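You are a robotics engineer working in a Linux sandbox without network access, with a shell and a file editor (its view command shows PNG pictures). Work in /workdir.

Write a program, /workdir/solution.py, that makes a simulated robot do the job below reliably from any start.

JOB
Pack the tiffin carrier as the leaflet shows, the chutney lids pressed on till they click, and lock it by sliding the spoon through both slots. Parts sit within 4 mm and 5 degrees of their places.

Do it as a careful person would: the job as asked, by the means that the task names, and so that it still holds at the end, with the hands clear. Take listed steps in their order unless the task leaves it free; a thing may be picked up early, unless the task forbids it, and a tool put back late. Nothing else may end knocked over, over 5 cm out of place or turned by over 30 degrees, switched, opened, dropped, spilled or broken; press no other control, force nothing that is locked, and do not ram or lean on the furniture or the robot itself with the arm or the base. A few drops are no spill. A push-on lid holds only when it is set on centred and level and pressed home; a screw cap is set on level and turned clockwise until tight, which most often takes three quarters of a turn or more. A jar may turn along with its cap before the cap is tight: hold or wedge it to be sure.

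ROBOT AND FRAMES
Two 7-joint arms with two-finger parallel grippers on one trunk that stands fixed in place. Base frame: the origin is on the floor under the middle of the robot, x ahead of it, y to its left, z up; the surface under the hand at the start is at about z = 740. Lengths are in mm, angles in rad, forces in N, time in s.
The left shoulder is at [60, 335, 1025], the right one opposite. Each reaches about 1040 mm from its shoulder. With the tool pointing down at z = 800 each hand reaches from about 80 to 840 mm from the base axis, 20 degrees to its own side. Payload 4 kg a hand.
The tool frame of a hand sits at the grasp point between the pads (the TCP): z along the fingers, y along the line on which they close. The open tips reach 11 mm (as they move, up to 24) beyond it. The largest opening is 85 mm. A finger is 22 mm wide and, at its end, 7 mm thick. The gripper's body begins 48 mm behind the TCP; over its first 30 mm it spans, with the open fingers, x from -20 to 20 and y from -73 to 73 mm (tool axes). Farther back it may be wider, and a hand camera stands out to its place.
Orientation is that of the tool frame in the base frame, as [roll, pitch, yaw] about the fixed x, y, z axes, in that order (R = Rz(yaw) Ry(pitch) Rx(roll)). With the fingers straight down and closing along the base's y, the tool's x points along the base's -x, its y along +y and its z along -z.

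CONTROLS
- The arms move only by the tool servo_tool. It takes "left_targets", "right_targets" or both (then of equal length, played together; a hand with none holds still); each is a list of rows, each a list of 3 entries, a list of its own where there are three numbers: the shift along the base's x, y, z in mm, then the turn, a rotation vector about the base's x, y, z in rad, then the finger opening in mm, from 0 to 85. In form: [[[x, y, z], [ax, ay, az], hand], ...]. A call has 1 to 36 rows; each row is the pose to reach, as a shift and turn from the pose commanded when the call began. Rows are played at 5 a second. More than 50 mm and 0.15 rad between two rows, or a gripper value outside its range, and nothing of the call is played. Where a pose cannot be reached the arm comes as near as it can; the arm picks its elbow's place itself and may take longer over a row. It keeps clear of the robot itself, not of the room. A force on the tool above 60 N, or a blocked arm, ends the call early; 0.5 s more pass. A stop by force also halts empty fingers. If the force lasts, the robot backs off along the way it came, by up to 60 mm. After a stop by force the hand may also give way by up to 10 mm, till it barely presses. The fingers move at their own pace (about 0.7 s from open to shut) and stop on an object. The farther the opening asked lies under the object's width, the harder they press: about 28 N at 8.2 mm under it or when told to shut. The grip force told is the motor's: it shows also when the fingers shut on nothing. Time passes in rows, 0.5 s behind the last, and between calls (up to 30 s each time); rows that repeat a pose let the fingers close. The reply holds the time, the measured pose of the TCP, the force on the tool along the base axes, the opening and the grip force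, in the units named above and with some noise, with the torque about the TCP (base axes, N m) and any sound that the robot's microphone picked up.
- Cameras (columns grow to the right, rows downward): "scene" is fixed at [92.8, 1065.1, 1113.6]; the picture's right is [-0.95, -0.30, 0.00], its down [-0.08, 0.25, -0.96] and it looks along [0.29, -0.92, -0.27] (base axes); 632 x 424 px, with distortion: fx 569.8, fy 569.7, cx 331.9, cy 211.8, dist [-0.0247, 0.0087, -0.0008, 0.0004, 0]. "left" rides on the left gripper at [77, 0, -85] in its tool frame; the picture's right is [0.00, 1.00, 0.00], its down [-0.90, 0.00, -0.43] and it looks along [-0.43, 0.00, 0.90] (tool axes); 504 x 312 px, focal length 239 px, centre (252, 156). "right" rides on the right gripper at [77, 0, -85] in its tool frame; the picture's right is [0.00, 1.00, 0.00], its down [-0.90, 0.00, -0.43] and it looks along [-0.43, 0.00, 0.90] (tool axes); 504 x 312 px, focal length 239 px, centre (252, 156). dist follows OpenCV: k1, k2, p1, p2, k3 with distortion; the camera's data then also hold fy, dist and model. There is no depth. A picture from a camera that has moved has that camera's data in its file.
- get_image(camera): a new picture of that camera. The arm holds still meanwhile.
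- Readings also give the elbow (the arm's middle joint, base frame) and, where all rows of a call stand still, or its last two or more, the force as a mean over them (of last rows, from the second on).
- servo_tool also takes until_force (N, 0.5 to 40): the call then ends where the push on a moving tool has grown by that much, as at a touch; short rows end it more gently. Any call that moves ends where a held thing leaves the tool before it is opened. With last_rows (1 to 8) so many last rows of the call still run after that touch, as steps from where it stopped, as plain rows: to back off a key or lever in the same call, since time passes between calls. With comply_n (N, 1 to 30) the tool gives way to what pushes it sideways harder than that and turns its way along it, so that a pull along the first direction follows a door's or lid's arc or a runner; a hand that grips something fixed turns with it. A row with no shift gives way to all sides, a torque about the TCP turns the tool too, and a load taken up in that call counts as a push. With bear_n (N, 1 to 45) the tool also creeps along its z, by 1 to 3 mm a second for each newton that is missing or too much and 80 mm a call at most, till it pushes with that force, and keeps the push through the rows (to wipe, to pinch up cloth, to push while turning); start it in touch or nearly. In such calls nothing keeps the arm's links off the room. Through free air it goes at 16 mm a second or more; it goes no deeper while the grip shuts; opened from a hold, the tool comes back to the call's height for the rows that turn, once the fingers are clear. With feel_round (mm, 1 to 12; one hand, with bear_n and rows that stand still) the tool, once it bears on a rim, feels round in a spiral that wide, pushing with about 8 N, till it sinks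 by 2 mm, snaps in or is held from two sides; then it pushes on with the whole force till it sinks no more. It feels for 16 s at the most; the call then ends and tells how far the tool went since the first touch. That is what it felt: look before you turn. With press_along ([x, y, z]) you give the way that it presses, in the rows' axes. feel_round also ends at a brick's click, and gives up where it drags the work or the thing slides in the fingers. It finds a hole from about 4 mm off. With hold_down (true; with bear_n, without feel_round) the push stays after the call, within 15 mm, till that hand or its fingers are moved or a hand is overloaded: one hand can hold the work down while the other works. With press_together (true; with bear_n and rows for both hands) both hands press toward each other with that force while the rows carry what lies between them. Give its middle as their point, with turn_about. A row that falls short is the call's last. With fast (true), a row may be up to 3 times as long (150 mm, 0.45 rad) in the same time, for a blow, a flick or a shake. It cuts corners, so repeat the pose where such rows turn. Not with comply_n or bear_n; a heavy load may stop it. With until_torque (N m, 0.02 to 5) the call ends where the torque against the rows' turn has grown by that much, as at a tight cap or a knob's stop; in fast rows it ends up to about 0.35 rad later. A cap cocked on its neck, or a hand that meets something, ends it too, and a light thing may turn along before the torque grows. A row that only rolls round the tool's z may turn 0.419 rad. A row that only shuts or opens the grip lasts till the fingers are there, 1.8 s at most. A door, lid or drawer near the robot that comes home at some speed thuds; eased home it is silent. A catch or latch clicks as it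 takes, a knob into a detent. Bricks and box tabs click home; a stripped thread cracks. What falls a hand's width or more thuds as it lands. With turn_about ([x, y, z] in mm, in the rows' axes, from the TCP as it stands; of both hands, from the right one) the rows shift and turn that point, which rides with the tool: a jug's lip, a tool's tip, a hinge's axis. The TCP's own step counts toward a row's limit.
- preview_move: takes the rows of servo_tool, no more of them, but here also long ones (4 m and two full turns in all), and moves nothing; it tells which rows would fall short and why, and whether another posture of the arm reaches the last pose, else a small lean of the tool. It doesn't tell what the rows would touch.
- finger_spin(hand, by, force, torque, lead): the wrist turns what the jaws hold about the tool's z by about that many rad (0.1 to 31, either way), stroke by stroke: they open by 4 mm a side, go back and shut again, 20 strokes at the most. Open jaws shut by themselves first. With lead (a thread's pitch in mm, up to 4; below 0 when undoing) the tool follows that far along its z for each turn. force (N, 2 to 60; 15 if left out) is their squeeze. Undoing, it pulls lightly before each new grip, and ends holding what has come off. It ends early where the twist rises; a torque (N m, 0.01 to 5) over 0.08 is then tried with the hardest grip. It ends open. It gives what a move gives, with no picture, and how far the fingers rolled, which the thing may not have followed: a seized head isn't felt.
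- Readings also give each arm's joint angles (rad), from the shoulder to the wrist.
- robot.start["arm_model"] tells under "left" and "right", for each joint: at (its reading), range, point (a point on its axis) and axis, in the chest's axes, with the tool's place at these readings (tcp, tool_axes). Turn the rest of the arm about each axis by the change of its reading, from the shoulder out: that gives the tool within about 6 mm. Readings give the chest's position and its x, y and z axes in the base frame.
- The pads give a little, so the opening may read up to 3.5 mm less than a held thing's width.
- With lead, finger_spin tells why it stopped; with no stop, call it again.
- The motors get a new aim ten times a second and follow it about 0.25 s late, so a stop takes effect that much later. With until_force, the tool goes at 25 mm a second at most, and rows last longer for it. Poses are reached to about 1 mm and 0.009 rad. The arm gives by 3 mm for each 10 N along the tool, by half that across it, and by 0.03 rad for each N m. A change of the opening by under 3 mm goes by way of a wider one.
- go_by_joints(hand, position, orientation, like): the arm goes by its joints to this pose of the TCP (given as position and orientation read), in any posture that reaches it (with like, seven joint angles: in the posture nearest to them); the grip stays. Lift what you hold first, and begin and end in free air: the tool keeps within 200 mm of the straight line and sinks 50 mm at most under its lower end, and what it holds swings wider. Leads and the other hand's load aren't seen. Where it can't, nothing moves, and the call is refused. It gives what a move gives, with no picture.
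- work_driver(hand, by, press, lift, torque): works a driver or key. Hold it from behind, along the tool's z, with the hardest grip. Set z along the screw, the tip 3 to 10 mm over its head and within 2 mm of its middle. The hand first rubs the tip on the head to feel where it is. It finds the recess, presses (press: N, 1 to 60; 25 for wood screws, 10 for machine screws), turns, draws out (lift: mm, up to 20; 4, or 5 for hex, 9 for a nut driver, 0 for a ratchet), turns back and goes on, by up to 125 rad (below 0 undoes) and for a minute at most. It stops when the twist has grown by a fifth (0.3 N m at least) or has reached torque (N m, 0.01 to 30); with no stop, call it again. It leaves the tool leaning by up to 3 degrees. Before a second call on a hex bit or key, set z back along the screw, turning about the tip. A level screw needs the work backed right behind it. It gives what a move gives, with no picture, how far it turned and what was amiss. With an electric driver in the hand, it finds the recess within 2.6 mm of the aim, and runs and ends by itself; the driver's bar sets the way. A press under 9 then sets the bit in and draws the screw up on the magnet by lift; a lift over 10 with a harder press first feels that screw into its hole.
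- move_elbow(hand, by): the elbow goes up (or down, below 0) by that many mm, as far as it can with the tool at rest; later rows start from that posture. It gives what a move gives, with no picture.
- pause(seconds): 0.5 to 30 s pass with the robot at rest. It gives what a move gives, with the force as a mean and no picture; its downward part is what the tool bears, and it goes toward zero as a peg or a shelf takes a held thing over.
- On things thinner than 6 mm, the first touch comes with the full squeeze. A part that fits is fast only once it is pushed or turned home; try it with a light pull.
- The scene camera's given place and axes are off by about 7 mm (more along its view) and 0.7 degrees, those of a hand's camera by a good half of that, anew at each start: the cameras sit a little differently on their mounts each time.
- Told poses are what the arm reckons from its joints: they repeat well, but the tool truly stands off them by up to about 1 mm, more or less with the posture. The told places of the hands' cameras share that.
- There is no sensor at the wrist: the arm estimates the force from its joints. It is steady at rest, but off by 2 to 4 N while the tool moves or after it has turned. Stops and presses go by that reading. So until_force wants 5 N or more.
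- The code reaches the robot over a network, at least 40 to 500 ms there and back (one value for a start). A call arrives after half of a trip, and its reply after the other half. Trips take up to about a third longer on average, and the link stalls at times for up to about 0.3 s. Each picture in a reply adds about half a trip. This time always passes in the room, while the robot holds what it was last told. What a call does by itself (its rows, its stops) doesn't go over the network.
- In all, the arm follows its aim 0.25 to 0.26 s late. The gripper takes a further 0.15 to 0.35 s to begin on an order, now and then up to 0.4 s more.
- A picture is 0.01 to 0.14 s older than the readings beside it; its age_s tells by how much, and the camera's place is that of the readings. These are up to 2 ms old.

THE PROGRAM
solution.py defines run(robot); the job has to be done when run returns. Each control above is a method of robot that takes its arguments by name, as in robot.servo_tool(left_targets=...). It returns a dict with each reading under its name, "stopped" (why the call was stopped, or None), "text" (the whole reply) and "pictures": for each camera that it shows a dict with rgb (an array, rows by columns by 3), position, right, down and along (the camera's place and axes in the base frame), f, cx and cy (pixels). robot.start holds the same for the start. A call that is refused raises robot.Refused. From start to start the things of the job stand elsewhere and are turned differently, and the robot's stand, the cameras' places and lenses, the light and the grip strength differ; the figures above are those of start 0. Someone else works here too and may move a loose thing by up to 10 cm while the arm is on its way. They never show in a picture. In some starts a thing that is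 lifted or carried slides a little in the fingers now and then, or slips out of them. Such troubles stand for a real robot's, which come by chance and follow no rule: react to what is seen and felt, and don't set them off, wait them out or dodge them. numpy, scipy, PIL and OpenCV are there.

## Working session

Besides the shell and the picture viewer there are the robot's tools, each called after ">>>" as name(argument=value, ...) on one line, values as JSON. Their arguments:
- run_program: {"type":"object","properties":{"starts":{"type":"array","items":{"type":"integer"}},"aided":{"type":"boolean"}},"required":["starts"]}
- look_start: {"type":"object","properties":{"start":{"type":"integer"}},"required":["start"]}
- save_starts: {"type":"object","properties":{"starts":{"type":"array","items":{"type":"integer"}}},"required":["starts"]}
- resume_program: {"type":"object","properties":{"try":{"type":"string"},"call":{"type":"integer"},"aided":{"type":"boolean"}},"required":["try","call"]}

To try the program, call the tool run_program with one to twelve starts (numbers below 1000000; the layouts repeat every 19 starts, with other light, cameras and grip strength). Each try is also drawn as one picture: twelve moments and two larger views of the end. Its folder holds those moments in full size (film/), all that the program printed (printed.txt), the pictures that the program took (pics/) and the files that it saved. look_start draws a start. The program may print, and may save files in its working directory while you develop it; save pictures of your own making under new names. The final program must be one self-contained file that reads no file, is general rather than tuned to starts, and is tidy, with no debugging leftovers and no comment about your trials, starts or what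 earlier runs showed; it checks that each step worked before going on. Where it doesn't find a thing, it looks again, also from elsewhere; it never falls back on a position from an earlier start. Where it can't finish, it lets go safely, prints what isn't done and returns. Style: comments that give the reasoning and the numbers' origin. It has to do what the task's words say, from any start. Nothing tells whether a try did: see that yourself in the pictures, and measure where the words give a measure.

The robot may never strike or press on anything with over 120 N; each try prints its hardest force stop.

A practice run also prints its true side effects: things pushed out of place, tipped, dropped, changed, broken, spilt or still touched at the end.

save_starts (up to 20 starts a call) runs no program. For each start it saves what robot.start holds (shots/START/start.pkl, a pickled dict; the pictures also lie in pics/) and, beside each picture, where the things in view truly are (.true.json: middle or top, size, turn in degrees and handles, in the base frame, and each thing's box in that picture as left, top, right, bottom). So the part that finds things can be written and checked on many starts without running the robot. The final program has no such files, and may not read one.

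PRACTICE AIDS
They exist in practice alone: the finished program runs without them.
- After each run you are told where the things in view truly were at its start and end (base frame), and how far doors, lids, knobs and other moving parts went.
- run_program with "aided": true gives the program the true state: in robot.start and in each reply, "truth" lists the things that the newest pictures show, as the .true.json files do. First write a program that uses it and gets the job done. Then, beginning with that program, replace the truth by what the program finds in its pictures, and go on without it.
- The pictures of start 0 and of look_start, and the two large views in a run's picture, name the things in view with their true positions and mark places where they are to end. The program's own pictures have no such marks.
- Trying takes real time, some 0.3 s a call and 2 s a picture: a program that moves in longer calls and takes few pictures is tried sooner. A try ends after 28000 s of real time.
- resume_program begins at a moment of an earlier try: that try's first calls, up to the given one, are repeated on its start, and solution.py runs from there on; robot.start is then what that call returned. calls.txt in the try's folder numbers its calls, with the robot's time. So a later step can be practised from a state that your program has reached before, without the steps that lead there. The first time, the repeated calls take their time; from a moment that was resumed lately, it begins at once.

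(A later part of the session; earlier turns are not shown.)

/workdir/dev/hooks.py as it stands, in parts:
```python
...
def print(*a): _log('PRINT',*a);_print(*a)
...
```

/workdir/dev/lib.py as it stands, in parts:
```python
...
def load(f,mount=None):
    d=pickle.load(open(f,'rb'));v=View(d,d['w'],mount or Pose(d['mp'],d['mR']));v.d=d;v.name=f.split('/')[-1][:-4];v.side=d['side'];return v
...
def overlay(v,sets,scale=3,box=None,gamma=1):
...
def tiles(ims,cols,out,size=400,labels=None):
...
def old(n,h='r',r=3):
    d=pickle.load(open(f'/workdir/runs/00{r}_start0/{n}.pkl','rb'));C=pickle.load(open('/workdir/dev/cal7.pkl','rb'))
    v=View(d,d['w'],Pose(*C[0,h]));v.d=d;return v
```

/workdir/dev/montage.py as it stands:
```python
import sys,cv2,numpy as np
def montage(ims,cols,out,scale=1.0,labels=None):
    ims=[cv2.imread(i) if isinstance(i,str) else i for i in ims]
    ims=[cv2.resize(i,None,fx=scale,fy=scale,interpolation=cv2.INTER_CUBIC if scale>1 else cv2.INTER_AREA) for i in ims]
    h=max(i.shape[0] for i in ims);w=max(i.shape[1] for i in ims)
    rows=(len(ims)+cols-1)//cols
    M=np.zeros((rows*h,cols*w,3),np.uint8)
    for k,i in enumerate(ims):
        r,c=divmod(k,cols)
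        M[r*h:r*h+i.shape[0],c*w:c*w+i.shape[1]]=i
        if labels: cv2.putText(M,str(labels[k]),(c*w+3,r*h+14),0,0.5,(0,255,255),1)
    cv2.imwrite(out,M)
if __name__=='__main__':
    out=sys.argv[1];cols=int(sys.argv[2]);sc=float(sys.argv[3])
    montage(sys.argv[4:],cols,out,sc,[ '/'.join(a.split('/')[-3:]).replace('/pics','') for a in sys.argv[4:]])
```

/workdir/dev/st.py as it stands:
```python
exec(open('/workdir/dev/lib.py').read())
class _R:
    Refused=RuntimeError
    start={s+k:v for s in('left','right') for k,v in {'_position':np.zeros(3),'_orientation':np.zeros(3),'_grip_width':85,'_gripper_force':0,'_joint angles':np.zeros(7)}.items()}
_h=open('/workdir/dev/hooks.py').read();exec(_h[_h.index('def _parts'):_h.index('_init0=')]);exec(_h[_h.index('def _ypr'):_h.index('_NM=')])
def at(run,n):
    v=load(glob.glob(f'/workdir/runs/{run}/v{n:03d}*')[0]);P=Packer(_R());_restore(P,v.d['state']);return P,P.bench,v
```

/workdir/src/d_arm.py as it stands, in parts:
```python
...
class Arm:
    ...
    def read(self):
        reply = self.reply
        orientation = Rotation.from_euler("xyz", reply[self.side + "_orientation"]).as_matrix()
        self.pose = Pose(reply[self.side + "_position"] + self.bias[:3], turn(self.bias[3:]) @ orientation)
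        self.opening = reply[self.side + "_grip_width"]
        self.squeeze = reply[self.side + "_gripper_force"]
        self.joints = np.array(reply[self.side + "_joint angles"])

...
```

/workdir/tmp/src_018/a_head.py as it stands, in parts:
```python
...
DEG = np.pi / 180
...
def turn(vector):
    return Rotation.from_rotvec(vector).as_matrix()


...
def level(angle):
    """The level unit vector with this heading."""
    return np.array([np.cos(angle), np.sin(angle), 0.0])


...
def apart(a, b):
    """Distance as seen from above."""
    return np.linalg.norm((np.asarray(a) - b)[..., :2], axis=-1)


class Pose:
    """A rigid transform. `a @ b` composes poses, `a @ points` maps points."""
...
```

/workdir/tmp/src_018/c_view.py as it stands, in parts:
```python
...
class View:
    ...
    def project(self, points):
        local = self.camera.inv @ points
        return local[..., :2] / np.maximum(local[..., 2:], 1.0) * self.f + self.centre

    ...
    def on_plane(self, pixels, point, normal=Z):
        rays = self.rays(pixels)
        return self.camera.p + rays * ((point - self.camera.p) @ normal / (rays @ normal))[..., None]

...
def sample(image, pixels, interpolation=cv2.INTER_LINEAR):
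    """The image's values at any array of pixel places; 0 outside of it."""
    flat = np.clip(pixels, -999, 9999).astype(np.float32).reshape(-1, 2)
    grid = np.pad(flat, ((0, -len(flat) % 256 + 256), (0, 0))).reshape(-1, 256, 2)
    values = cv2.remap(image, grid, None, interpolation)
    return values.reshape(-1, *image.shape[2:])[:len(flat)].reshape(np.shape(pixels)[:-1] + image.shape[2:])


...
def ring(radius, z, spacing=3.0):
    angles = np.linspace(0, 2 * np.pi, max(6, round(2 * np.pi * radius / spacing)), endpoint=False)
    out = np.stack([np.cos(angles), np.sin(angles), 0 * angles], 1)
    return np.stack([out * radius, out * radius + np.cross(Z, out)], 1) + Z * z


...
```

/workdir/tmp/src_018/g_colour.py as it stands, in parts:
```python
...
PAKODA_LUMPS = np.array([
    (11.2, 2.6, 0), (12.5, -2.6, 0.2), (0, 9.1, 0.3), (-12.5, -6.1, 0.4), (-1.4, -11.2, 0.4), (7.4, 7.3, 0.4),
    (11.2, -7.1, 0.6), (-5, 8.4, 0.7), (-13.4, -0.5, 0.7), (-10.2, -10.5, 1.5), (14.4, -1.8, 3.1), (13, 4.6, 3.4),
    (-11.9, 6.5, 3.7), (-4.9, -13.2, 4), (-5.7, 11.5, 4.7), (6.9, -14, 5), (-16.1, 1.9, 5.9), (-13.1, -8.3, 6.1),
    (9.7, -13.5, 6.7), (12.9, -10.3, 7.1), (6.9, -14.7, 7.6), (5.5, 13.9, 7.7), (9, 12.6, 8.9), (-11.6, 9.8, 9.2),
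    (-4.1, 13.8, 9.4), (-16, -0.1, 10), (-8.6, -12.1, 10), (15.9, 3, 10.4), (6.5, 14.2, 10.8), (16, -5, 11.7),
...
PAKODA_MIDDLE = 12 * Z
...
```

```bash
cd /workdir && cat dev/t26.py; python dev/t26.py '017*'; python dev/t26.py '016*'| tail -32; cat dev/t55.py; python dev/t55.py '017*' | tail -45
```

```text
import glob,re,sys,numpy as np
for run in sorted(sum((glob.glob(f'runs/{p}') for p in sys.argv[1:]),[])):
    n=0;plan=None
    for l in open(f'{run}/log.txt'):
        if 'PLAN pakoda' in l: plan=l.split('pakoda')[1].split('goal')[0];gz=float(re.findall(r'\[([^\]]*)\]',l)[1].split()[2])-752.5;held=[];g=''
        if 'held pakoda' in l: held.append(l.split('err')[1].split(']')[1].split('dip')[0].replace(' yaw ','').replace(' ttilt ','/'))
        if ' grip ' in l and plan and not held: g=l.split('->')[1].split('F')[0]
        if 'sight pakoda' in l and plan and not held and 'err' in l: y0=l.split('yaw')[2].split()[0]
        if 'slipped' in l and plan: print(run[5:],plan,g,'SLIP',held)
        if 'REL red' in l:
            e=re.findall(r'\(([^|]*)\|',l)
            if len(e)>n and plan: print(run[5:].replace('_start',':'),plan.replace('direct ',''),f'drop {gz:.0f}',g,'|',y0,'|',*held[::2],'->',e[-1]);plan=None
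            n=len(e)
017:17  left 23.7 [  0 -22   0]  drop 10  28.4 7.7  | -0.8 | -0.9/2  -> -0.5,1.6 -0d t0
017:17  right 25.4 [  5 -22   0]  drop 10  28.4 10.9  | 2.0 | 4.3/2  -> -2.2,-0.9 -4d t0
017:17  left 24.6 [ -5 -22   0]  drop 10  28.4 7.9  | -0.5 | -0.7/1  -> 0.0,-1.2 2d t0
017_start17  left direct 28.7 [  0 -22   0]   28.4 11.1  SLIP []
017:17  left 24.4 [180 -22   0]  drop 10  27.3 8.3  | 1.4 | 1.2/1  -> -1.0,-1.8 -2d t0
017:17  left 14.2 [0 0 0]  drop 8  28.1 10.9  | -2.0 | -0.7/3  -> -0.8,1.1 3d t0
017_start17  left direct 13.3 [0 0 0]   28.1 9.1  SLIP ['0.2/3 ', '0.2/3 ']
017:17  left 13.3 [0 0 0]  drop 8  28.1 9.1  | -0.7 | 0.2/3  -> 0.7,-3.1 5d t0
017:52  left 24.1 [  0 -22   0]  drop 10  28.0 16.4  | -0.1 | 0.4/1  -> 1.2,-3.8 -1d t0
017:52  right 23.2 [  5 -22   0]  drop 10  28.4 11.5  | 0.7 | 1.1/1  -> -1.3,1.0 -3d t0
017:52  left 24.4 [ -5 -22   0]  drop 10  27.6 15.6  | 0.5 | -3.2/12  -> -2.2,2.7 -1d t0
017:52  left 25.5 [180 -22   0]  drop 10  26.8 11.9  | 1.9 | 1.7/1  -> -0.5,0.3 0d t0
017:52  left 15.3 [5 0 0]  drop 8  28.0 15.8  | 0.9 | 1.3/3  -> 0.7,-3.8 -8d t0
017:52  left 17.6 [0 0 0]  drop 8  27.6 16.1  | -0.1 | 0.2/1  -> -1.0,-0.2 5d t0
017:53  left 23.7 [  0 -22   0]  drop 12  28.0 13.0  | 1.6 | 0.8/6  -> 4.5,1.9 5d t0
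017:53  left 22.8 [180 -22   0]  drop 10  26.9 10.8  | 2.0 | 1.5/1  -> -0.5,-0.4 -2d t0
017:53  right 28.1 [  0 -22   0]  drop 12  28.0 13.0  | 0.1 | -1.7/2  -> 2.3,-2.2 -0d t0
017:53  left 23.7 [  5 -22   0]  drop 10  28.0 13.2  | 1.3 | 1.4/0  -> 0.1,0.6 -2d t0
016:61  left 23.7 [180 -22   0]  drop 10  27.2 6.4  | 0.6 | 1.9/2  -> -0.1,-0.2 0d t0
016:61  left 23.2 [  5 -22   0]  drop 10  28.4 9.7  | -1.1 | 1.2/1  -> -0.2,1.3 -1d t0
016:61  right 23.6 [180 -22   0]  drop 12  27.2 6.8  | -0.5 | 1.4/2  -> -1.0,-2.7 -3d t0
016:61  left 24.3 [180 -22   0]  drop 12  26.7 5.7  | 2.0 | 1.4/1  -> 0.2,-2.0 -1d t0
016:61  left 16.2 [-5  0  0]  drop 8  27.6 8.7  | -2.7 | -0.4/1  -> 1.0,1.3 -1d t0
016:61  left 12.2 [0 0 0]  drop 8  27.6 7.9  | -0.4 | -4.2/4  -> 1.0,2.3 3d t0
import glob,re,sys,numpy as np
np.set_printoptions(precision=1,suppress=True,linewidth=200)
R=[]
for f in sorted(glob.glob(f'runs/{sys.argv[1]}/log.txt')):
    for l in open(f):
        if 'TRIAL' in l:
            w=l.split();A=[np.array(a.split(),float) for a in re.findall(r'\[([^\]]*)\]',l)];ypr,want,true,seen=A;r=l.split(']')[3].split();k=l.split(']')[1].split()
            n=np.linalg.norm(want);got=(true+seen)/2
            R.append([int(w[3][1]),k[1]=='e',float(k[0]),ypr[0],ypr[1],np.degrees(np.arctan2(want[1],want[0])),n,got@want/n,(want[0]*got[1]-want[1]*got[0])/n,float(r[0]),float(r[1]),np.linalg.norm(true-seen)])
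R=np.array(R)
for e in(1,0):
  for F in(2,4,7):
    S=R[(R[:,0]==F)&(R[:,1]==e)];print('edge' if e else 'centre',F,len(S),'short',np.sort(S[:,6]-S[:,7]),'lat sd',S[:,8].std().round(1),'yaw sd',S[:,9].std().round(1))
print(R[(R[:,1]==1)&(abs(R[:,6]-R[:,7])>2)][:,[0,2,3,4,5,6,7,8,9]]);print('tilt',R[:,10].max(),'seen-true',np.percentile(R[:,11],[50,90,100]))
edge 2 22 short [-1.6 -1.1 -1.  -0.8 -0.6 -0.5 -0.5 -0.4 -0.4 -0.2 -0.1  0.2  0.3  0.3  0.3  0.3  0.5  0.8  1.   1.3  1.4  1.8] lat sd 0.6 yaw sd 0.2
edge 4 32 short [-2.6 -2.3 -1.8 -1.6 -1.5 -1.2 -0.8 -0.1  0.2  0.2  0.3  0.5  0.7  0.8  0.9  0.9  1.   1.2  1.4  1.6  2.3  2.4  2.5  2.8  2.8  3.3  3.4  3.5  4.4  5.3  5.5  5.8] lat sd 0.6 yaw sd 0.5
edge 7 24 short [-1.  -0.6 -0.   1.   1.3  1.7  2.   2.2  2.6  2.7  3.3  3.4  3.5  3.6  3.7  3.8  3.8  3.8  4.   4.7  4.9  5.2  5.5  5.7] lat sd 0.7 yaw sd 0.6
centre 2 11 short [-1.  -0.2 -0.1  0.5  0.6  0.6  0.8  0.9  1.2  1.5  3.2] lat sd 0.5 yaw sd 0.9
centre 4 4 short [-0.6  0.7  1.3  1.6] lat sd 0.1 yaw sd 0.0
centre 7 7 short [-0.7 -0.6 -0.1  0.8  1.3  1.4  3.9] lat sd 0.7 yaw sd 0.3
[[   7.     2.     6.    10.   138.7    3.3   -0.     0.1    0. ]
 [   4.     3.     8.    10.   118.5    5.2   -0.1   -0.     0. ]
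 [   4.    24.    82.    20.   -92.6    2.2    4.5   -0.7    0. ]
 [   4.     3.     6.    10.   121.8    5.9    0.4    0.1    0. ]
 [   7.    16.   177.   -20.   103.3    3.9    0.1    0.     0. ]
 [   7.    13.   -99.    20.   112.2    4.8    0.1   -0.     0. ]
 [   7.    23.   113.    10.    80.9    5.7    0.2    2.     0. ]
 [   4.    23.   175.   -20.   118.8    4.6    1.8   -0.7    1. ]
 [   7.    36.    70.    20.   -59.5    3.9    0.2   -0.2    0. ]
 [   7.    11.    89.    20.  -103.3    5.7    0.7   -0.2    0. ]
 [   7.    22.    90.    20.   -85.1    3.5    0.    -0.     0. ]
 [   4.     9.   176.     0.   110.6    3.4    1.    -0.1   -1. ]
 [   7.     3.    77.    10.   176.6    3.4    0.1   -0.2    1. ]
 [   4.    24.   -76.   -20.  -103.7    4.2    6.9    0.2    1. ]
 [   7.     3.  -179.    10.    38.8    5.3    0.     0.     0. ]
 [   7.     2.  -176.    10.    44.1    4.6    0.6    0.8    0. ]
 [   7.     3.    59.     5.  -121.4    4.2    0.5   -0.8    1. ]
 [   7.     9.   -57.    10.  -103.     2.7    0.5   -0.3    0. ]
 [   4.     1.   -74.    15.     7.6    4.5    1.8    0.2    0. ]
 [   7.     3.  -176.    10.    41.6    3.6    0.    -0.2    0. ]
 [   7.     2.  -177.    10.    46.     3.9    0.1    0.2    0. ]
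 [   4.     2.  -135.     0.     4.2    5.5   -0.2    0.1    0. ]
 [   4.    15.   -22.     0.    82.6    4.6    2.3   -0.7    0. ]
 [   7.    11.  -100.    20.   123.4    6.     0.3   -0.2    0. ]
 [   7.     2.    45.     0.  -163.1    2.4   -0.3   -0.1    0. ]
 [   4.     3.   124.     0.    -1.4    4.     1.5   -0.4    0. ]
 [   7.    10.   -67.    10.   -98.5    4.8    2.2   -0.2    1. ]
 [   7.     3.   -12.     5.   156.8    2.3    0.3   -0.1    0. ]
 [   4.     3.   122.   -10.    48.     4.     0.6   -0.7    0. ]
 [   4.     8.   -34.     0.    86.3    4.7    0.3   -0.8    0. ]
 [   4.     6.   101.    20.  -110.2    5.2    1.9   -0.2    0. ]
 [   4.     4.    81.    20.  -136.7    4.7    1.2    1.     0. ]]
tilt 0.0 seen-true [0.7 1.3 2.4]Traceback (most recent call last):
  File "/workdir/dev/t26.py", line 5, in <module>
    if 'PLAN pakoda' in l: plan=l.split('pakoda')[1].split('goal')[0];gz=float(re.findall(r'\[([^\]]*)\]',l)[1].split()[2])-752.5;held=[];g=''
                                                                               ~~~~~~~~~~~~~~~~~~~~~~~~~~~~~^^^
IndexError: list index out of range
```

```bash
cd /workdir && cat src/g_colour.py | sed -n 1,200p; sed -n 1,60p src/b_shapes.py; ls runs/002_start0/*.pkl runs/003_start0/*.pkl runs/004_start0/*.pkl | xargs -n1 basename | tr '\n' ' '; ls tmp/*.png | wc -l
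```

```text
# ---------------------------------------------------------------- the coloured parts

TINTS = {"pakoda": (0.42, 0.5), "egg": (0.31, 0.17), "red": (0.75, -0.05), "green": (-0.54, 0.32)}
POT_RADIUS, POT_HEIGHT, CAP_RADIUS, CAP_HEIGHT, CAP_SEAT = 22.4, 32.0, 26.0, 10.0, 24.5
EGG_DIPS = (2 * DEG, 20 * DEG)  # the slopes at which an egg comes to rest
# All pakodas have the same lumps; this hull was fitted to their outlines from all sides.
PAKODA_LUMPS = np.array([
    (11.2, 2.6, 0), (12.5, -2.6, 0.2), (0, 9.1, 0.3), (-12.5, -6.1, 0.4), (-1.4, -11.2, 0.4), (7.4, 7.3, 0.4),
    (11.2, -7.1, 0.6), (-5, 8.4, 0.7), (-13.4, -0.5, 0.7), (-10.2, -10.5, 1.5), (14.4, -1.8, 3.1), (13, 4.6, 3.4),
    (-11.9, 6.5, 3.7), (-4.9, -13.2, 4), (-5.7, 11.5, 4.7), (6.9, -14, 5), (-16.1, 1.9, 5.9), (-13.1, -8.3, 6.1),
    (9.7, -13.5, 6.7), (12.9, -10.3, 7.1), (6.9, -14.7, 7.6), (5.5, 13.9, 7.7), (9, 12.6, 8.9), (-11.6, 9.8, 9.2),
    (-4.1, 13.8, 9.4), (-16, -0.1, 10), (-8.6, -12.1, 10), (15.9, 3, 10.4), (6.5, 14.2, 10.8), (16, -5, 11.7),
    (11, -12.3, 11.9), (-13.8, 6.9, 12.3), (-1.3, -13.7, 12.3), (-13, -6, 13.2), (-14.5, -1.9, 14.1),
    (9.6, 10.3, 14.2), (-5.3, 12.5, 14.6), (15.3, 2.4, 14.9), (-10.1, 8.8, 16), (1.8, 12.6, 16.1),
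    (-12.8, 3.4, 16.3), (-2.8, -9.5, 19), (3.7, -10, 19.5), (8.1, -6.4, 19.6), (6.2, 4.3, 20.5), (-4.3, 4.8, 21.7),
    (-5.7, -2.4, 22.2), (-3.6, -0.3, 23.6)])
PAKODA_MIDDLE = 12 * Z


def lathe(*profile):
    """Points on a round thing, given (radius, z) pairs."""
    return np.concatenate([ring(radius, z)[:, 0] for radius, z in profile])


def pakoda_surface(steps):
    """Points on the hull's faces, so many steps to an edge."""
    shares = np.array([(a, b, steps - a - b) for a in range(steps + 1) for b in range(steps + 1 - a)]) / steps
    return np.unique((shares @ PAKODA_LUMPS[ConvexHull(PAKODA_LUMPS).simplices]).reshape(-1, 3).round(3), axis=0)


def pakoda_outline(view, middle):
    """The planes through the camera that touch a pakoda, one every 5 degrees: their normals
    and their distances from its supposed middle."""
    ray, radii = middle - view.camera.p, np.arange(6, 25, 0.2)
    outward = np.array([level(angle)[:2] for angle in angles(180, 5)[1:]]) @ np.linalg.svd(ray[None])[2][1:]
    pixels = view.project(middle + outward[:, None] * radii[:, None])
    tint = sample(view.tinted(TINTS["pakoda"]).rgb[..., 0], pixels, cv2.INTER_CUBIC)
    shade = np.sqrt(sample(view.rgb, pixels, cv2.INTER_CUBIC).clip(0) + 8)
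    # Its edge is where the tint fades and the contrast peaks, in step with the neighbouring rays.
    fading = np.maximum(-gaussian_filter1d(tint, 4, axis=1, order=1), 0)
    edge = fading * np.linalg.norm(gaussian_filter1d(shade, 1.5, axis=1, order=1), axis=2)
    edge /= edge.max(1, keepdims=True) + 1e-9
    edge = np.prod([gaussian_filter(edge, blur, mode=("wrap", "nearest")) for blur in ((0.7, 1), (3, 8))], axis=0)
    reach = (outward * radii[edge.argmax(1), None] @ outward.T).max(0)
    normals = unit(outward - ray * reach[:, None] / (ray @ ray))
    return normals, -normals @ ray


def best_fits(outlines, turns, count=1):
    """Those of the turns that best bring the hull onto the outlines, and the least mean gap."""
    gaps = np.fft.rfft([[reach - (normals @ R @ PAKODA_LUMPS.T).max(1) for normals, reach in outlines] for R in turns])
    gaps[..., :2] = 0  # these harmonics stand for its distance and its place
    misfits = abs(np.fft.irfft(gaps)).mean((1, 2))
    return turns[np.argsort(misfits)[:count]], misfits.min()


def toppling(views, middle, margin):
    """How a pakoda is turned if it has toppled; None unless that fits better than upright by this factor."""
    outlines = [pakoda_outline(view, middle) for view in views]
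    upright_misfit = best_fits(outlines, turn(angles(180, 1)[:, None] * Z))[1]
    if upright_misfit < 0.22:  # no more than the outline's own scatter
        return None
    random = np.random.default_rng(0)
    turns = Rotation.from_quat(random.normal(size=(12000, 4))).as_matrix()
    for count, spread in ((30, 0.07), (10, 0.03)):
        nearly = best_fits(outlines, turns, count)[0]
        turns = (turn(random.normal(0, spread, (100, 3))) @ nearly[:, None]).reshape(-1, 3, 3)
    (best,), misfit = best_fits(outlines, turns)
    return best if misfit < upright_misfit / margin and is_toppled(Pose(R=best)) else None


def is_toppled(pose):
    return pose.R[2, 2] < np.cos(30 * DEG)


def egg_surface():
    """Its origin is its middle, x runs to its pointed end."""
    along, around = np.meshgrid(np.linspace(0, np.pi, 25), np.linspace(0, 2 * np.pi, 24, endpoint=False))
    radius = 21 * np.sin(along) * (1 - 0.08 * np.cos(along))
    return np.dstack([27.4 * np.cos(along), radius * np.cos(around), radius * np.sin(around)]).reshape(-1, 3)


def find_patches(views, tint, z, smallest, largest):
    """Middles of the patches of a tint, seen on a level plane, whose radius lies in this range."""
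    places = np.dstack(np.meshgrid(np.arange(120, 860, 2), np.arange(-620, 760, 2), z)).astype(float)
    amount = sum(sample(view.tinted(tint).rgb[..., 0] * view.clear, view.project(places)) for view in views)
    count = sum(view.sees(places).astype(int) for view in views)
    mask = (amount > 50 * np.maximum(count, 1)).astype(np.uint8)
    outlines, family = cv2.findContours(mask, cv2.RETR_CCOMP, cv2.CHAIN_APPROX_SIMPLE)
    for k, outline in enumerate(outlines):  # a highlight makes a hole
        if family[0, k, 3] >= 0 and cv2.contourArea(outline) < 500:
            cv2.drawContours(mask, outlines, k, 1, -1)
    radius = 2 * cv2.GaussianBlur(cv2.distanceTransform(mask, cv2.DIST_L2, 5), (0, 0), 1)
    peaks = (radius == cv2.dilate(radius, np.ones((19, 19)))) & (radius > smallest) & (radius < largest)
    return places[peaks]


# ---------------------------------------------------------------- the hand's shape

def tip_reach(opening):
    """How far the tips stand beyond the TCP. They swing on 57 mm links: 11 mm open, 24 shut."""
    return np.sqrt(57.0 ** 2 - (opening / 2 - 6.0) ** 2) - 32.7


@functools.lru_cache(256)
def finger_boxes(opening):
    """Both fingers as (low, high) corners in tool axes, measured with the other hand's camera."""
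    half, tip = opening / 2, tip_reach(opening)
    boxes = [((-11, half, tip - 38), (11, half + 7.5, tip)),                # pad
             ((-8, half, tip - 38), (8, half + 13.5, tip - 6.5)),           # its backing
             ((-14, half, tip - 44), (14, half + 18, tip - 38))]            # its joint
    for share in (0.25, 0.5, 0.75, 1.0):                                    # the slanting links
        out = half + 30 + share * max(37 - half, 0)
        bottom = tip - 43 + (share - 0.25) * (-25 - tip)
        thick = 14 if share == 0.25 else 19.5
        boxes.append(((-thick, min(half, 25), -92), (thick, out, bottom)))
    boxes = np.array(boxes, float)
    return np.concatenate([boxes, np.sort(boxes * [1, -1, 1], axis=1)])


BODY_BOXES = np.array([((-21, -42, -100), (21, 42, -47)),       # palm
                       ((-30, -40, -100), (30, 40, -78)),
                       ((-57, -14, -122), (-30, 14, -82)),      # plug
                       ((63, -15, -116), (100, 15, -82)),       # camera
                       ((30, -15, -128), (70, 15, -104)),       # its bracket
                       ((0, -47, -175), (78, 47, -137)),        # the wrist's sensor housing
                       ((-55, -55, -370), (55, 55, -245))], float)  # wrist joint
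WRIST_RADIUS = 39.0  # from 100 mm behind the TCP


@functools.lru_cache(256)
def hand_points(opening):
    """Corners and midpoints of all the hand's boxes."""
    boxes = np.concatenate([finger_boxes(opening), BODY_BOXES])
    shares = np.array(list(itertools.product((0, 0.5, 1), repeat=3)))
    return (boxes[:, :1] + shares * (boxes[:, 1:] - boxes[:, :1])).reshape(-1, 3)


def lowest(hand, opening):
    return (hand @ hand_points(opening))[:, 2].min()


def clearance(pose, opening, points, enough=12.0):
    """The least distance between the hand and any of the points."""
    local = pose.inv @ points
    local = local[(abs(local - [20, 0, -170]) < np.add([80, 73, 195], enough)).all(1)]
    boxes = np.concatenate([finger_boxes(opening), BODY_BOXES])[:, :, None]
    gaps = np.linalg.norm(np.maximum(np.maximum(boxes[:, 0] - local, local - boxes[:, 1]), 0), axis=2)
    wrist = np.maximum(apart(local, 0) - WRIST_RADIUS, local[:, 2] + 100)
    return min(gaps.min(initial=enough), wrist.min(initial=enough))


leaf.pkl leaf00.pkl leaf01.pkl leaf10.pkl leaf11.pkl leaf20.pkl leaf21.pkl bowl_a.pkl bowl_top.pkl cradle_a.pkl cradle_top.pkl egg_a.pkl egg_top.pkl frame_side.pkl frame_slot.pkl frame_top.pkl frame_top2.pkl green_a.pkl green_b.pkl green_c.pkl green_top.pkl lid_a.pkl lid_b.pkl lid_c.pkl lid_top.pkl pak_a.pkl pak_top.pkl plid_a.pkl plid_top.pkl pots_a.pkl pots_top.pkl red_a.pkl red_b.pkl red_c.pkl red_top.pkl s11.pkl s12.pkl s3.pkl s4.pkl s5.pkl s7.pkl s8.pkl spoon_a.pkl spoon_top.pkl tip_a.pkl tip_top.pkl yellow_a.pkl yellow_b.pkl yellow_c.pkl yellow_top.pkl cal_left0.pkl cal_left1.pkl cal_left2.pkl cal_left3.pkl cal_left4.pkl cal_left5.pkl cal_left6.pkl cal_left7.pkl cal_left8.pkl cal_left9.pkl cal_right0.pkl cal_right1.pkl cal_right2.pkl cal_right3.pkl cal_right4.pkl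 cal_right5.pkl cal_right6.pkl cal_right7.pkl cal_right8.pkl cal_right9.pkl fin_left0.pkl fin_left20.pkl fin_left40.pkl fin_left60.pkl fin_left85.pkl fin_right0.pkl fin_right20.pkl fin_right40.pkl fin_right60.pkl fin_right85.pkl frame_side.pkl frame_side2.pkl frame_slot.pkl frame_slot2.pkl frame_top.pkl frame_top2.pkl green_a.pkl green_b.pkl green_top.pkl hand0_30.pkl hand135_85.pkl hand180_85.pkl hand45_30.pkl hand90_0.pkl hand90_30.pkl hand90_45.pkl hand90_85.pkl lid_a.pkl lid_b.pkl lid_c.pkl lid_top.pkl yellow_a.pkl yellow_b.pkl yellow_c.pkl yellow_top.pkl 7
```

```bash
cd /workdir && cat src/c_view.py
```

```text
# ---------------------------------------------------------------- pictures

# The hand camera's nominal mount (right, down, along in tool axes).
CAMERA_TILT = 25.5 * DEG
MOUNT = Pose([77, 0, -85], turn(-CAMERA_TILT * Y) @ turn(90 * DEG * Z))


class View:
    """One hand camera picture, with the hand's pose and opening."""

    def __init__(self, picture, opening, mount):
        self.rgb = np.asarray(picture["rgb"], np.float32)
        self.f = picture["f"]
        # The stated centre counts from the pixel's corner, arrays from its middle.
        self.centre = np.array([picture["cx"], picture["cy"]]) - 0.5
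        axes = np.transpose([picture["right"], picture["down"], picture["along"]])
        self.tool = Pose(picture["position"], turn(turn_vector(axes))) @ MOUNT.inv
        self.opening = opening
        self.edge_maps, self.tints = {}, {}
        self.remount(mount)

    def remount(self, mount):
        self.camera = self.tool @ mount
        self.clear = np.ones(self.rgb.shape[:2], np.uint8)
        for low, high in finger_boxes(self.opening):
            self.clear &= 1 - self.covered(self.tool @ list(itertools.product(*zip(low, high))))

    def covered(self, points):
        """A mask of the pixels that a convex thing covers."""
        hull = cv2.convexHull(np.clip(self.project(points), -9999, 9999).round().astype(np.int32))
        return cv2.polylines(cv2.fillConvexPoly(np.zeros_like(self.clear), hull, 1), [hull], True, 1, 3)

    def only(self, clear):
        twin = copy.copy(self)
        twin.clear, twin.edge_maps, twin.tints = self.clear & clear, {}, {}
        return twin

    def past(self, points):
        """This view without the pixels that a held thing covers."""
        return self.only(1 - self.covered(points))

    def through(self, points):
        """What this view shows through an opening."""
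        return self.only(self.covered(points))

    def project(self, points):
        local = self.camera.inv @ points
        return local[..., :2] / np.maximum(local[..., 2:], 1.0) * self.f + self.centre

    def rays(self, pixels):
        slopes = (np.asarray(pixels, float) - self.centre) / self.f
        return np.concatenate([slopes, np.ones_like(slopes[..., :1])], -1) @ self.camera.R.T

    def on_plane(self, pixels, point, normal=Z):
        rays = self.rays(pixels)
        return self.camera.p + rays * ((point - self.camera.p) @ normal / (rays @ normal))[..., None]

    def sees(self, points):
        return sample(self.clear, self.project(points), cv2.INTER_NEAREST) > 0

    def chroma(self):
        """Log ratios red/green and green/blue, less those of the greyish background."""
        ratios = -np.diff(np.log(cv2.GaussianBlur(self.rgb, (0, 0), 0.6) + 8), axis=2)
        cast = np.median(ratios[(abs(ratios).max(2) < 0.25) & (self.clear > 0)], axis=0)
        return ratios - np.clip(cast, -0.08, 0.08)

    def tinted(self, tint):
        """This view with, as its first channel, how much of a tint each pixel has (0 to 120)."""
        if tint not in self.tints:
            share = self.chroma @ [1, 1j] / complex(*tint)
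            amount = np.clip(share.real, 0, 1) * np.clip((38 - abs(np.angle(share, deg=True))) / 12, 0, 1)
            amount *= self.rgb.max(2) > 30
            near = cv2.blur(cv2.dilate(amount, np.ones((7, 7))), (3, 3))
            twin = self.tints[tint] = copy.copy(self)
            twin.rgb = np.dstack([120 * amount, 0.25 * self.rgb * near[..., None]]).astype(np.float32)
            twin.edge_maps = {}
        return self.tints[tint]

    def edge_map(self, blur):
        """Edge direction as (cos, sin) of its doubled angle, so that dark-to-light and
        light-to-dark count alike: polished steel shows either. Strong edges saturate."""
        if blur not in self.edge_maps:
            smooth = cv2.GaussianBlur(self.rgb, (0, 0), 0.7)
            gx, gy = (cv2.Sobel(smooth, -1, *order, scale=1 / 8) for order in ((1, 0), (0, 1)))
            power = (gx * gx + gy * gy).mean(2) + 5.0 ** 2
            field = np.dstack([(gx * gx - gy * gy).mean(2), (2 * gx * gy).mean(2)]) / power[..., None]
            self.edge_maps[blur] = cv2.GaussianBlur(field * self.clear[..., None], (0, 0), blur)
        return self.edge_maps[blur]

    def outline(self, edges):
        """Pixels of an edge model's points, and the normals to the edges there."""
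        ends = self.project(edges)
        along = unit(ends[..., 1, :] - ends[..., 0, :])
        return ends[..., 0, :], along[..., ::-1] * [-1, 1]

    def find_edges(self, pixels, normals, reach):
        """How far along each normal the clearest edge within reach lies, and its weight."""
        steps = np.arange(-reach - 1, reach + 1.01, 0.25)
        line = pixels[:, None] + normals[:, None] * steps[:, None]
        side = normals[:, None, ::-1] * [-1, 1]
        profile = sum(sample(self.rgb, line + side * k, cv2.INTER_CUBIC) for k in (-1, 0, 1)) / 3
        contrast = np.linalg.norm(profile[:, 4:] - profile[:, :-4], axis=2)
        steps = steps[2:-2]
        before, here, after = contrast[:, :-2], contrast[:, 1:-1], contrast[:, 2:]
        peaks = here * (here >= before) * (here > after)
        best = (np.sqrt(peaks) * np.exp(-0.5 * (steps[1:-1] / reach) ** 2)).argmax(1)
        before, here, after, peak = (a[np.arange(len(best)), best] for a in (before, here, after, peaks))
        gap = steps[1:-1][best] + 0.125 * np.clip((after - before) / (2 * here - before - after + 1e-6), -1, 1)
        visible = sample(self.clear, line[:, [0, -1]], cv2.INTER_NEAREST).all(1)
        return gap, visible * peak ** 2 / (peak ** 2 + 12.0 ** 2)


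def sample(image, pixels, interpolation=cv2.INTER_LINEAR):
    """The image's values at any array of pixel places; 0 outside of it."""
    flat = np.clip(pixels, -999, 9999).astype(np.float32).reshape(-1, 2)
    grid = np.pad(flat, ((0, -len(flat) % 256 + 256), (0, 0))).reshape(-1, 256, 2)
    values = cv2.remap(image, grid, None, interpolation)
    return values.reshape(-1, *image.shape[2:])[:len(flat)].reshape(np.shape(pixels)[:-1] + image.shape[2:])


# An edge model is an array (n, 2, 3): points on a thing's edges, each with a
# second point 1 mm farther along that edge.

def line(a, b, spacing=2.0):
    a, b = np.array(a, float), np.array(b, float)
    count = max(2, round(np.linalg.norm(b - a) / spacing))
    points = a + (b - a) * ((np.arange(count) + 0.5) / count)[:, None]
    return np.stack([points, points + unit(b - a)], 1)


def ring(radius, z, spacing=3.0):
    angles = np.linspace(0, 2 * np.pi, max(6, round(2 * np.pi * radius / spacing)), endpoint=False)
    out = np.stack([np.cos(angles), np.sin(angles), 0 * angles], 1)
    return np.stack([out * radius, out * radius + np.cross(Z, out)], 1) + Z * z


def silhouette(points):
    """The edge model of a convex thing, given points all over its surface."""
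    def model(eye):
        axes = np.linalg.svd((points.mean(0) - eye)[None])[2]
        local = (points - eye) @ axes.T
        flat = (local[:, 1:] / local[:, :1] * np.linalg.norm(eye)).astype(np.float32)
        loop = cv2.convexHull(flat, returnPoints=False).ravel()
        loop = np.r_[loop, loop[0]]
        way = np.r_[0, np.linalg.norm(np.diff(flat[loop], axis=0), axis=1).cumsum()]
        at = np.linspace(0, way[-1], 64, endpoint=False)[:, None] + [0, 1]
        return np.dstack([np.interp(at % way[-1], way, column) for column in points[loop].T])
    return model


def mirrored(edges, *axes):
    edges = np.concatenate(edges)
    for axis in axes:
        edges = np.concatenate([edges, edges * (1 - 2 * axis)])
    return edges


def search_edges(views, model, guess, span, step, yaws=(0.0,), blur=1.5):
    """The pose, on a level grid round the guess, at which a model best covers the edges seen."""
    ticks = np.arange(-span, span + 0.01, step)
    shifts = np.array([[x, y, 0] for x in ticks for y in ticks])
    best = (-np.inf, guess)
    for yaw in yaws:
        pose = Pose(guess.p, turn(Z * yaw) @ guess.R)
        score = 0
        for view in views:
            edges = pose @ model(pose.inv @ view.camera.p)
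            nx, ny = view.outline(edges)[1].T
            seen = sample(view.edge_map(blur), view.project(edges[:, 0] + shifts[:, None]))
            score = score + (seen[..., 0] * (nx * nx - ny * ny) + seen[..., 1] * 2 * nx * ny).mean(1)
        if score.max() > best[0]:
            best = (score.max(), pose + shifts[score.argmax()])
    return best[1], best[0] / len(views)


def fit_edges(views, model, guess, slack, reaches=(3, 2, 1.5, 1.5), pivot=0 * Z):
    """Refine a pose until the model lies on the edges seen.

    `model(eye)` gives the edges that show from a camera place in the thing's own axes.
    `slack` tells how far the guess may be off along and about those axes.
    """
    def pose_for(state):
        return guess.nudged(state * slack, pivot)

    state = np.zeros(6)
    for reach in reaches:
        pose = pose_for(state)
        found = []
        for view in views:
            edges = model(pose.inv @ view.camera.p)
            pixels, normals = view.outline(pose @ edges)
            moved = [view.project(pose_for(state + 0.01 * e) @ edges[:, 0]) for e in np.eye(6)]
            slopes = ((np.array(moved) - pixels) * normals).sum(2).T / 0.01
            found.append((slopes, *view.find_edges(pixels, normals, reach)))
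        slopes, gaps, weights = (np.concatenate(column) for column in zip(*found))
        change = np.zeros(6)
        for scale in np.geomspace(reach, reach / 3, 5):  # Cauchy weights drop stray edges
            trust = weights / (1 + ((gaps - slopes @ change) / scale) ** 2)
            change = np.linalg.solve((slopes.T * trust) @ slopes + np.eye(6), (slopes.T * trust) @ gaps - state)
        state += change
    return pose_for(state)


def score_of(sighting):
    return sighting[1]
```

```bash
cd /workdir && python - <<'E'
exec(open('dev/lib.py').read())
a=old('s3');b=old('s4');c=old('pak_top')
tiles([overlay(a,[],3),overlay(b,[],3),overlay(c,[],3)],1,'tmp/a.png',(1008,624))
E
```

```text
(no output)
```

View /workdir/tmp/a.png

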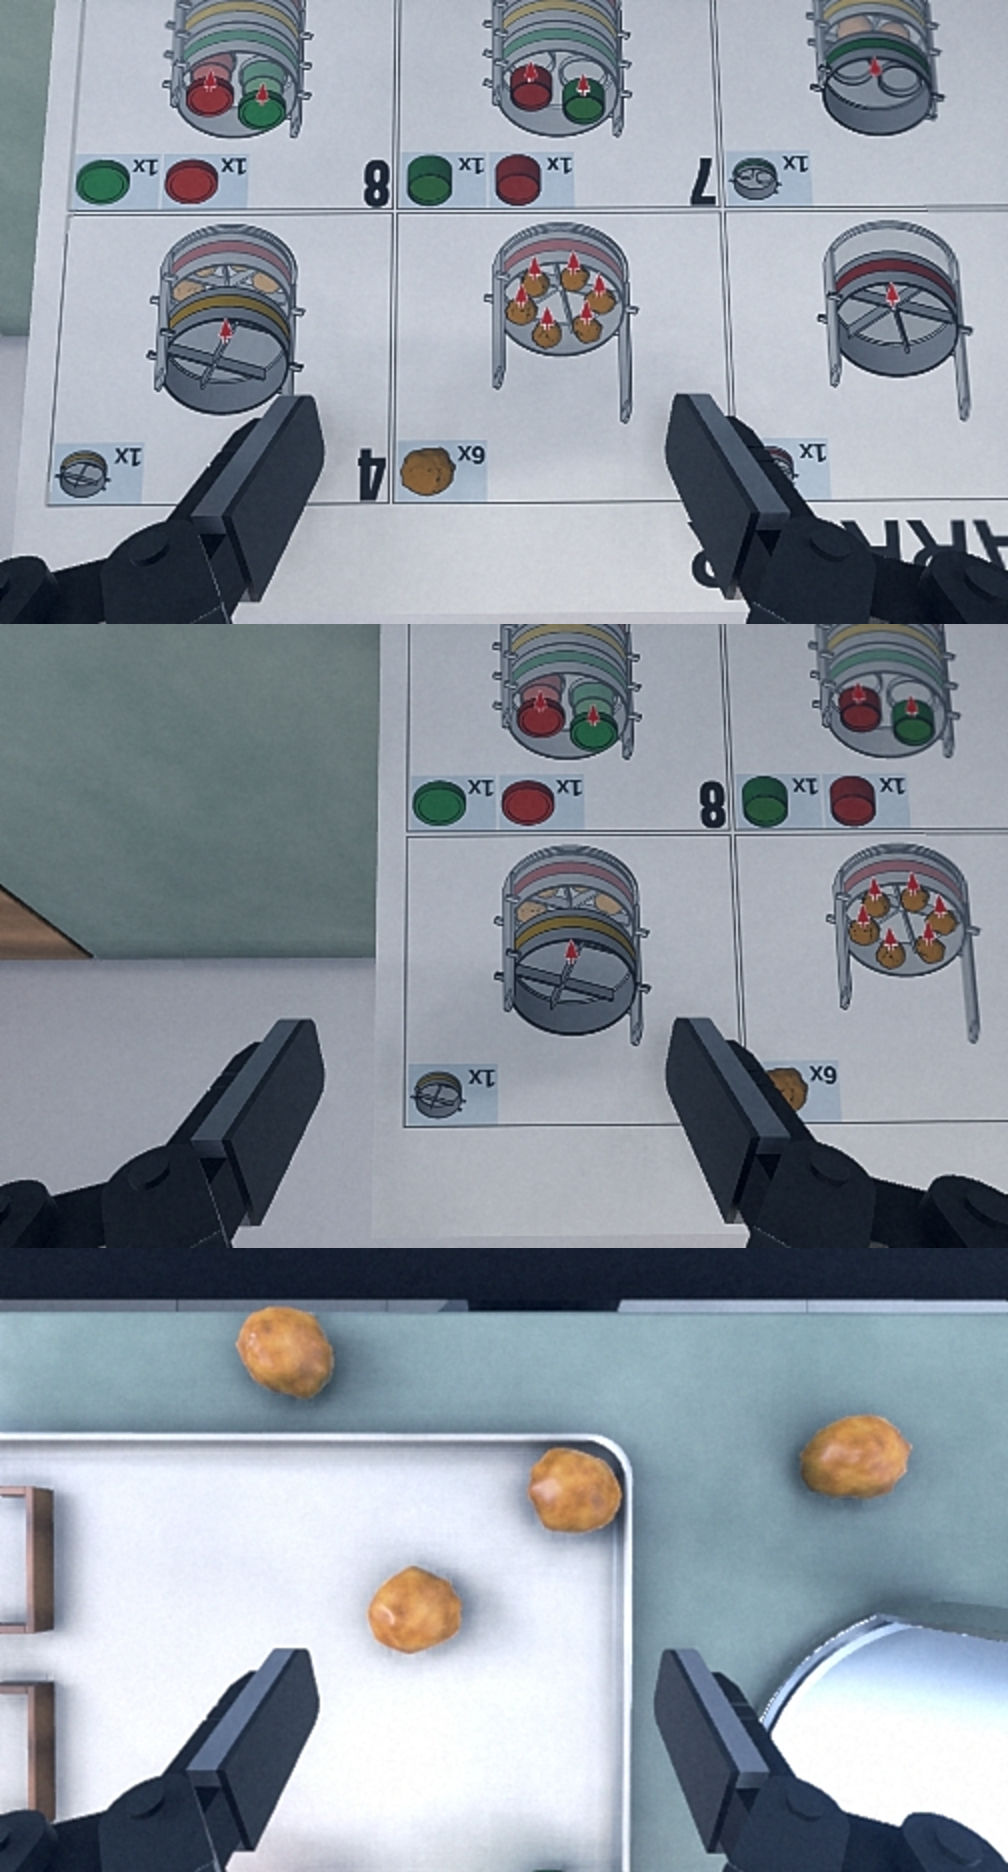

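```bash
cd /workdir && python - <<'E'
exec(open('dev/lib.py').read())
a=old('s3')
im=a.rgb[105:215,238:326][::-1,::-1,::-1]
im=cv2.resize(im,None,fx=10,fy=10,interpolation=cv2.INTER_LANCZOS4)
ic=cv2.resize(a.rgb[215:255,196:236][::-1,::-1,::-1],None,fx=10,fy=10,interpolation=cv2.INTER_LANCZOS4)
o=np.zeros((1100,1280,3));o[:,:880]=im;o[:400,880:]=ic
cv2.imwrite('tmp/a.png',(o*1.5).clip(0,255))
print(a.camera.p,a.tool.p)
E
```

```text
[ 563.9    55.03 1010.58] [673.36  50.56 977.62][ WARN:0@0.509] global loadsave.cpp:1063 imwrite_ Unsupported depth image for selected encoder is fallbacked to CV_8U.
```

View /workdir/tmp/a.png

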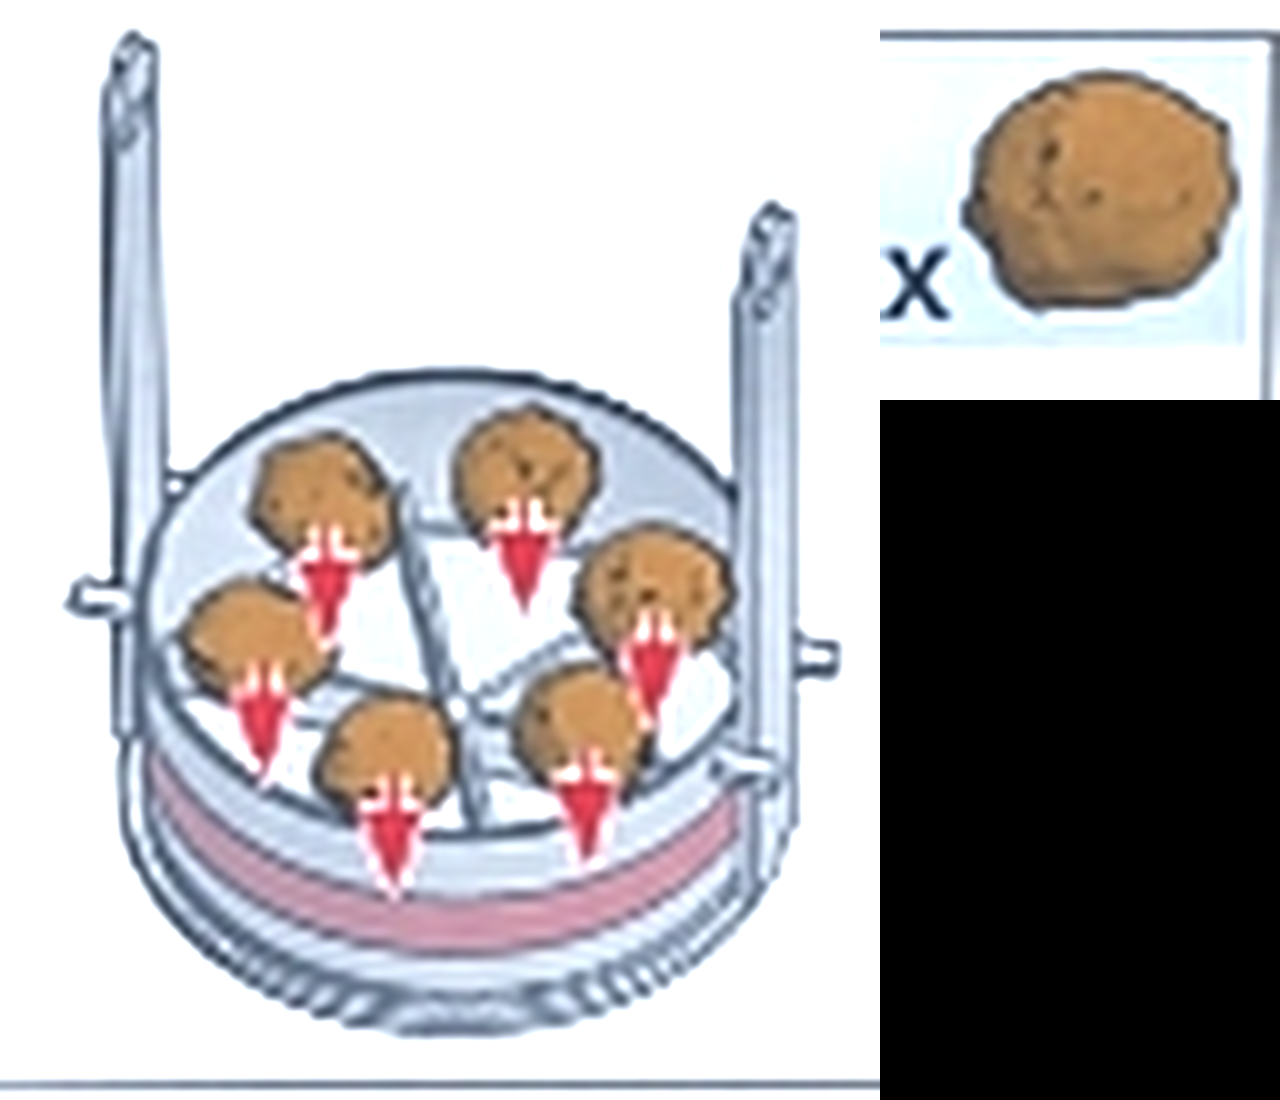

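```bash
cd /workdir && cat > dev/t62.py <<'E'
exec(open('dev/lib.py').read())
a=old('s3')
up=np.array([np.sin(30*DEG),0,np.cos(30*DEG)]);right=-Y;nrm=np.cross(right,up);O=np.array([577,0,740.])
px=np.array([(655,592),(526,478),(323,502),(258,642),(385,757),(583,730)])
px=np.c_[325.5-px[:,0]/10,214.5-px[:,1]/10]
C=(a.on_plane(px,O,nrm)-O)@np.c_[right,up];ang=(30+60*np.arange(6))*DEG
def proj(P,az,el): 
    R=np.array([[np.cos(az),np.sin(az),0],[-np.sin(az)*np.sin(el),np.cos(az)*np.sin(el),np.cos(el)]]);return P@R.T
H=np.array([43*level(t) for t in ang])
r=least_squares(lambda q:(q[0]*proj(H,q[1],q[2])+q[3:]-C).ravel(),[.3,.4,.7,*C.mean(0)]);s,az,el=r.x[:3];print(s,az/DEG,el/DEG,r.fun/s)
def pix(uv): return a.project(O+uv[...,:1]*right+uv[...,1:]*up)
th=np.arange(0,360,5)*DEG;D=np.c_[np.cos(th),np.sin(th)];rad=np.arange(9,21,.2);T=[];ims=[]
for k in range(6):
    prof=sample(a.rgb,pix(C[k]+s*D[:,None]*rad[:,None]),cv2.INTER_LANCZOS4)[...,0];j=prof.argmin(1);ok=(prof.min(1)<85)&(abs(th/DEG-270)>40)
    P=(D*rad[j,None])[ok];e=[]
    for d in np.arange(0,360,3):
        Q=proj(PAKODA_LUMPS@turn(Z*(ang[k]+d*DEG)).T-PAKODA_MIDDLE,az,el);E=ConvexHull(Q).equations
        f=least_squares(lambda q:((P-q[:2])@E[:,:2].T+E[:,2]).max(1)-q[2],[0,0,0],loss='cauchy',f_scale=.5);e.append(f.cost/len(P))
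    e=np.array(e);T.append(e);m=[i for i in np.argsort(e) if e[i]<=min(e[i-1],e[(i+1)%120])][:4];print(k,len(P),[(int(3*i),round(float(e[i]),3)) for i in m])
T=np.array(T);e=T.mean(0);print('radial',[(int(3*i),round(float(e[i]),3)) for i in np.argsort(e) if e[i]<=min(e[i-1],e[(i+1)%120])][:5])
e=np.mean([np.roll(T[k],10+20*k) for k in range(6)],0);print('const',[(int(3*i),round(float(e[i]),3)) for i in np.argsort(e)[:2]])
E
python dev/t62.py
```

```text
0.2888860045147456 20.29316807132498 47.51020353380961 [-0.17 -0.15 -0.29  0.1   0.38 -0.03 -0.41  0.08  0.21  0.29  0.28 -0.3 ]
0 48 [(357, 0.058), (69, 0.061), (297, 0.086), (201, 0.094)]
1 52 [(357, 0.16), (327, 0.187), (219, 0.189), (198, 0.191)]
2 54 [(3, 0.171), (168, 0.241), (192, 0.25), (318, 0.252)]
3 35 [(3, 0.065), (171, 0.133), (273, 0.135), (183, 0.136)]
4 54 [(6, 0.176), (75, 0.2), (138, 0.208), (207, 0.216)]
5 41 [(135, 0.17), (303, 0.174), (126, 0.174), (3, 0.176)]
radial [(0, 0.137), (318, 0.185), (198, 0.186), (183, 0.191), (138, 0.198)]
const [(339, 0.181), (336, 0.182)]
```

```bash
cd /workdir && cat > dev/t63.py <<'E'
# collect in-tin pakoda sightings with truth
exec(open('dev/st.py').read())
out=[]
for f in sorted(glob.glob('runs/01[4-7]*/v*.pkl')):
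    if not ('look_at' in f or 'hover' in f): continue
    d=pickle.load(open(f,'rb'));st=d['state']
    if st['top']!=1 or not d['truth']: continue
    tin=Pose(*st['poses'][1]);T=[t for t in d['truth'] if 'pakoda' in t['name'] and apart(tin.p,t['centre'])<55 and t['tilt']<5]
    if not T or apart(d['position'],tin.p)>150: continue
    out.append((f,T,np.array(d['position'])-tin.p))
pickle.dump(out,open('tmp/intin.pkl','wb'))
from collections import Counter
print(Counter((f.split('/')[1],f.split('_')[3]) for f,_,_ in out))
H=[o for o in out if 'hover' in o[0]];L=[o for o in out if 'look_at' in o[0] and len(o[1])>3]
ims=[];lab=[]
for f,T,p in H[::len(H)//6][:6]+L[::len(L)//6][:6]:
    v=load(f);tin=Pose(*v.d['state']['poses'][1]);uv=v.project(tin@ring(66,30)[:,0]);b=np.r_[uv.min(0).clip(0),uv.max(0)]
    ims.append(overlay(v,[],4,b));lab.append(str(p.round()))
tiles(ims,4,'tmp/a.png',400,lab)
E
python dev/t63.py
```

```text
Counter({('017_start60', 'look'): 34, ('017_start52', 'look'): 33, ('017_start58', 'look'): 30, ('016_start61', 'look'): 28, ('017_start53', 'look'): 27, ('017_start60', 'hover'): 27, ('017_start52', 'hover'): 26, ('017_start58', 'hover'): 23, ('016_start61', 'hover'): 21, ('014_start17', 'look'): 20, ('014_start18', 'look'): 20, ('017_start53', 'hover'): 20, ('014_start13', 'look'): 18, ('015_start57', 'look'): 17, ('015_start60', 'look'): 16, ('015_start67', 'look'): 16, ('014_start12', 'look'): 15, ('014_start18', 'hover'): 15, ('017_start17', 'look'): 15, ('014_start11', 'look'): 14, ('014_start16', 'look'): 14, ('015_start64', 'look'): 14, ('014_start17', 'hover'): 13, ('015_start57', 'hover'): 13, ('014_start8', 'look'): 12, ('015_start53', 'look'): 12, ('015_start66', 'look'): 12, ('014_start13', 'hover'): 11, ('015_start60', 'hover'): 10, ('015_start67',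 'hover'): 10, ('015_start52', 'look'): 9, ('014_start12', 'hover'): 8, ('014_start16', 'hover'): 8, ('014_start11', 'hover'): 7, ('015_start64', 'hover'): 7, ('014_start8', 'hover'): 6, ('015_start66', 'hover'): 6, ('017_start17', 'hover'): 6, ('015_start53', 'hover'): 4, ('015_start52', 'hover'): 3})
```

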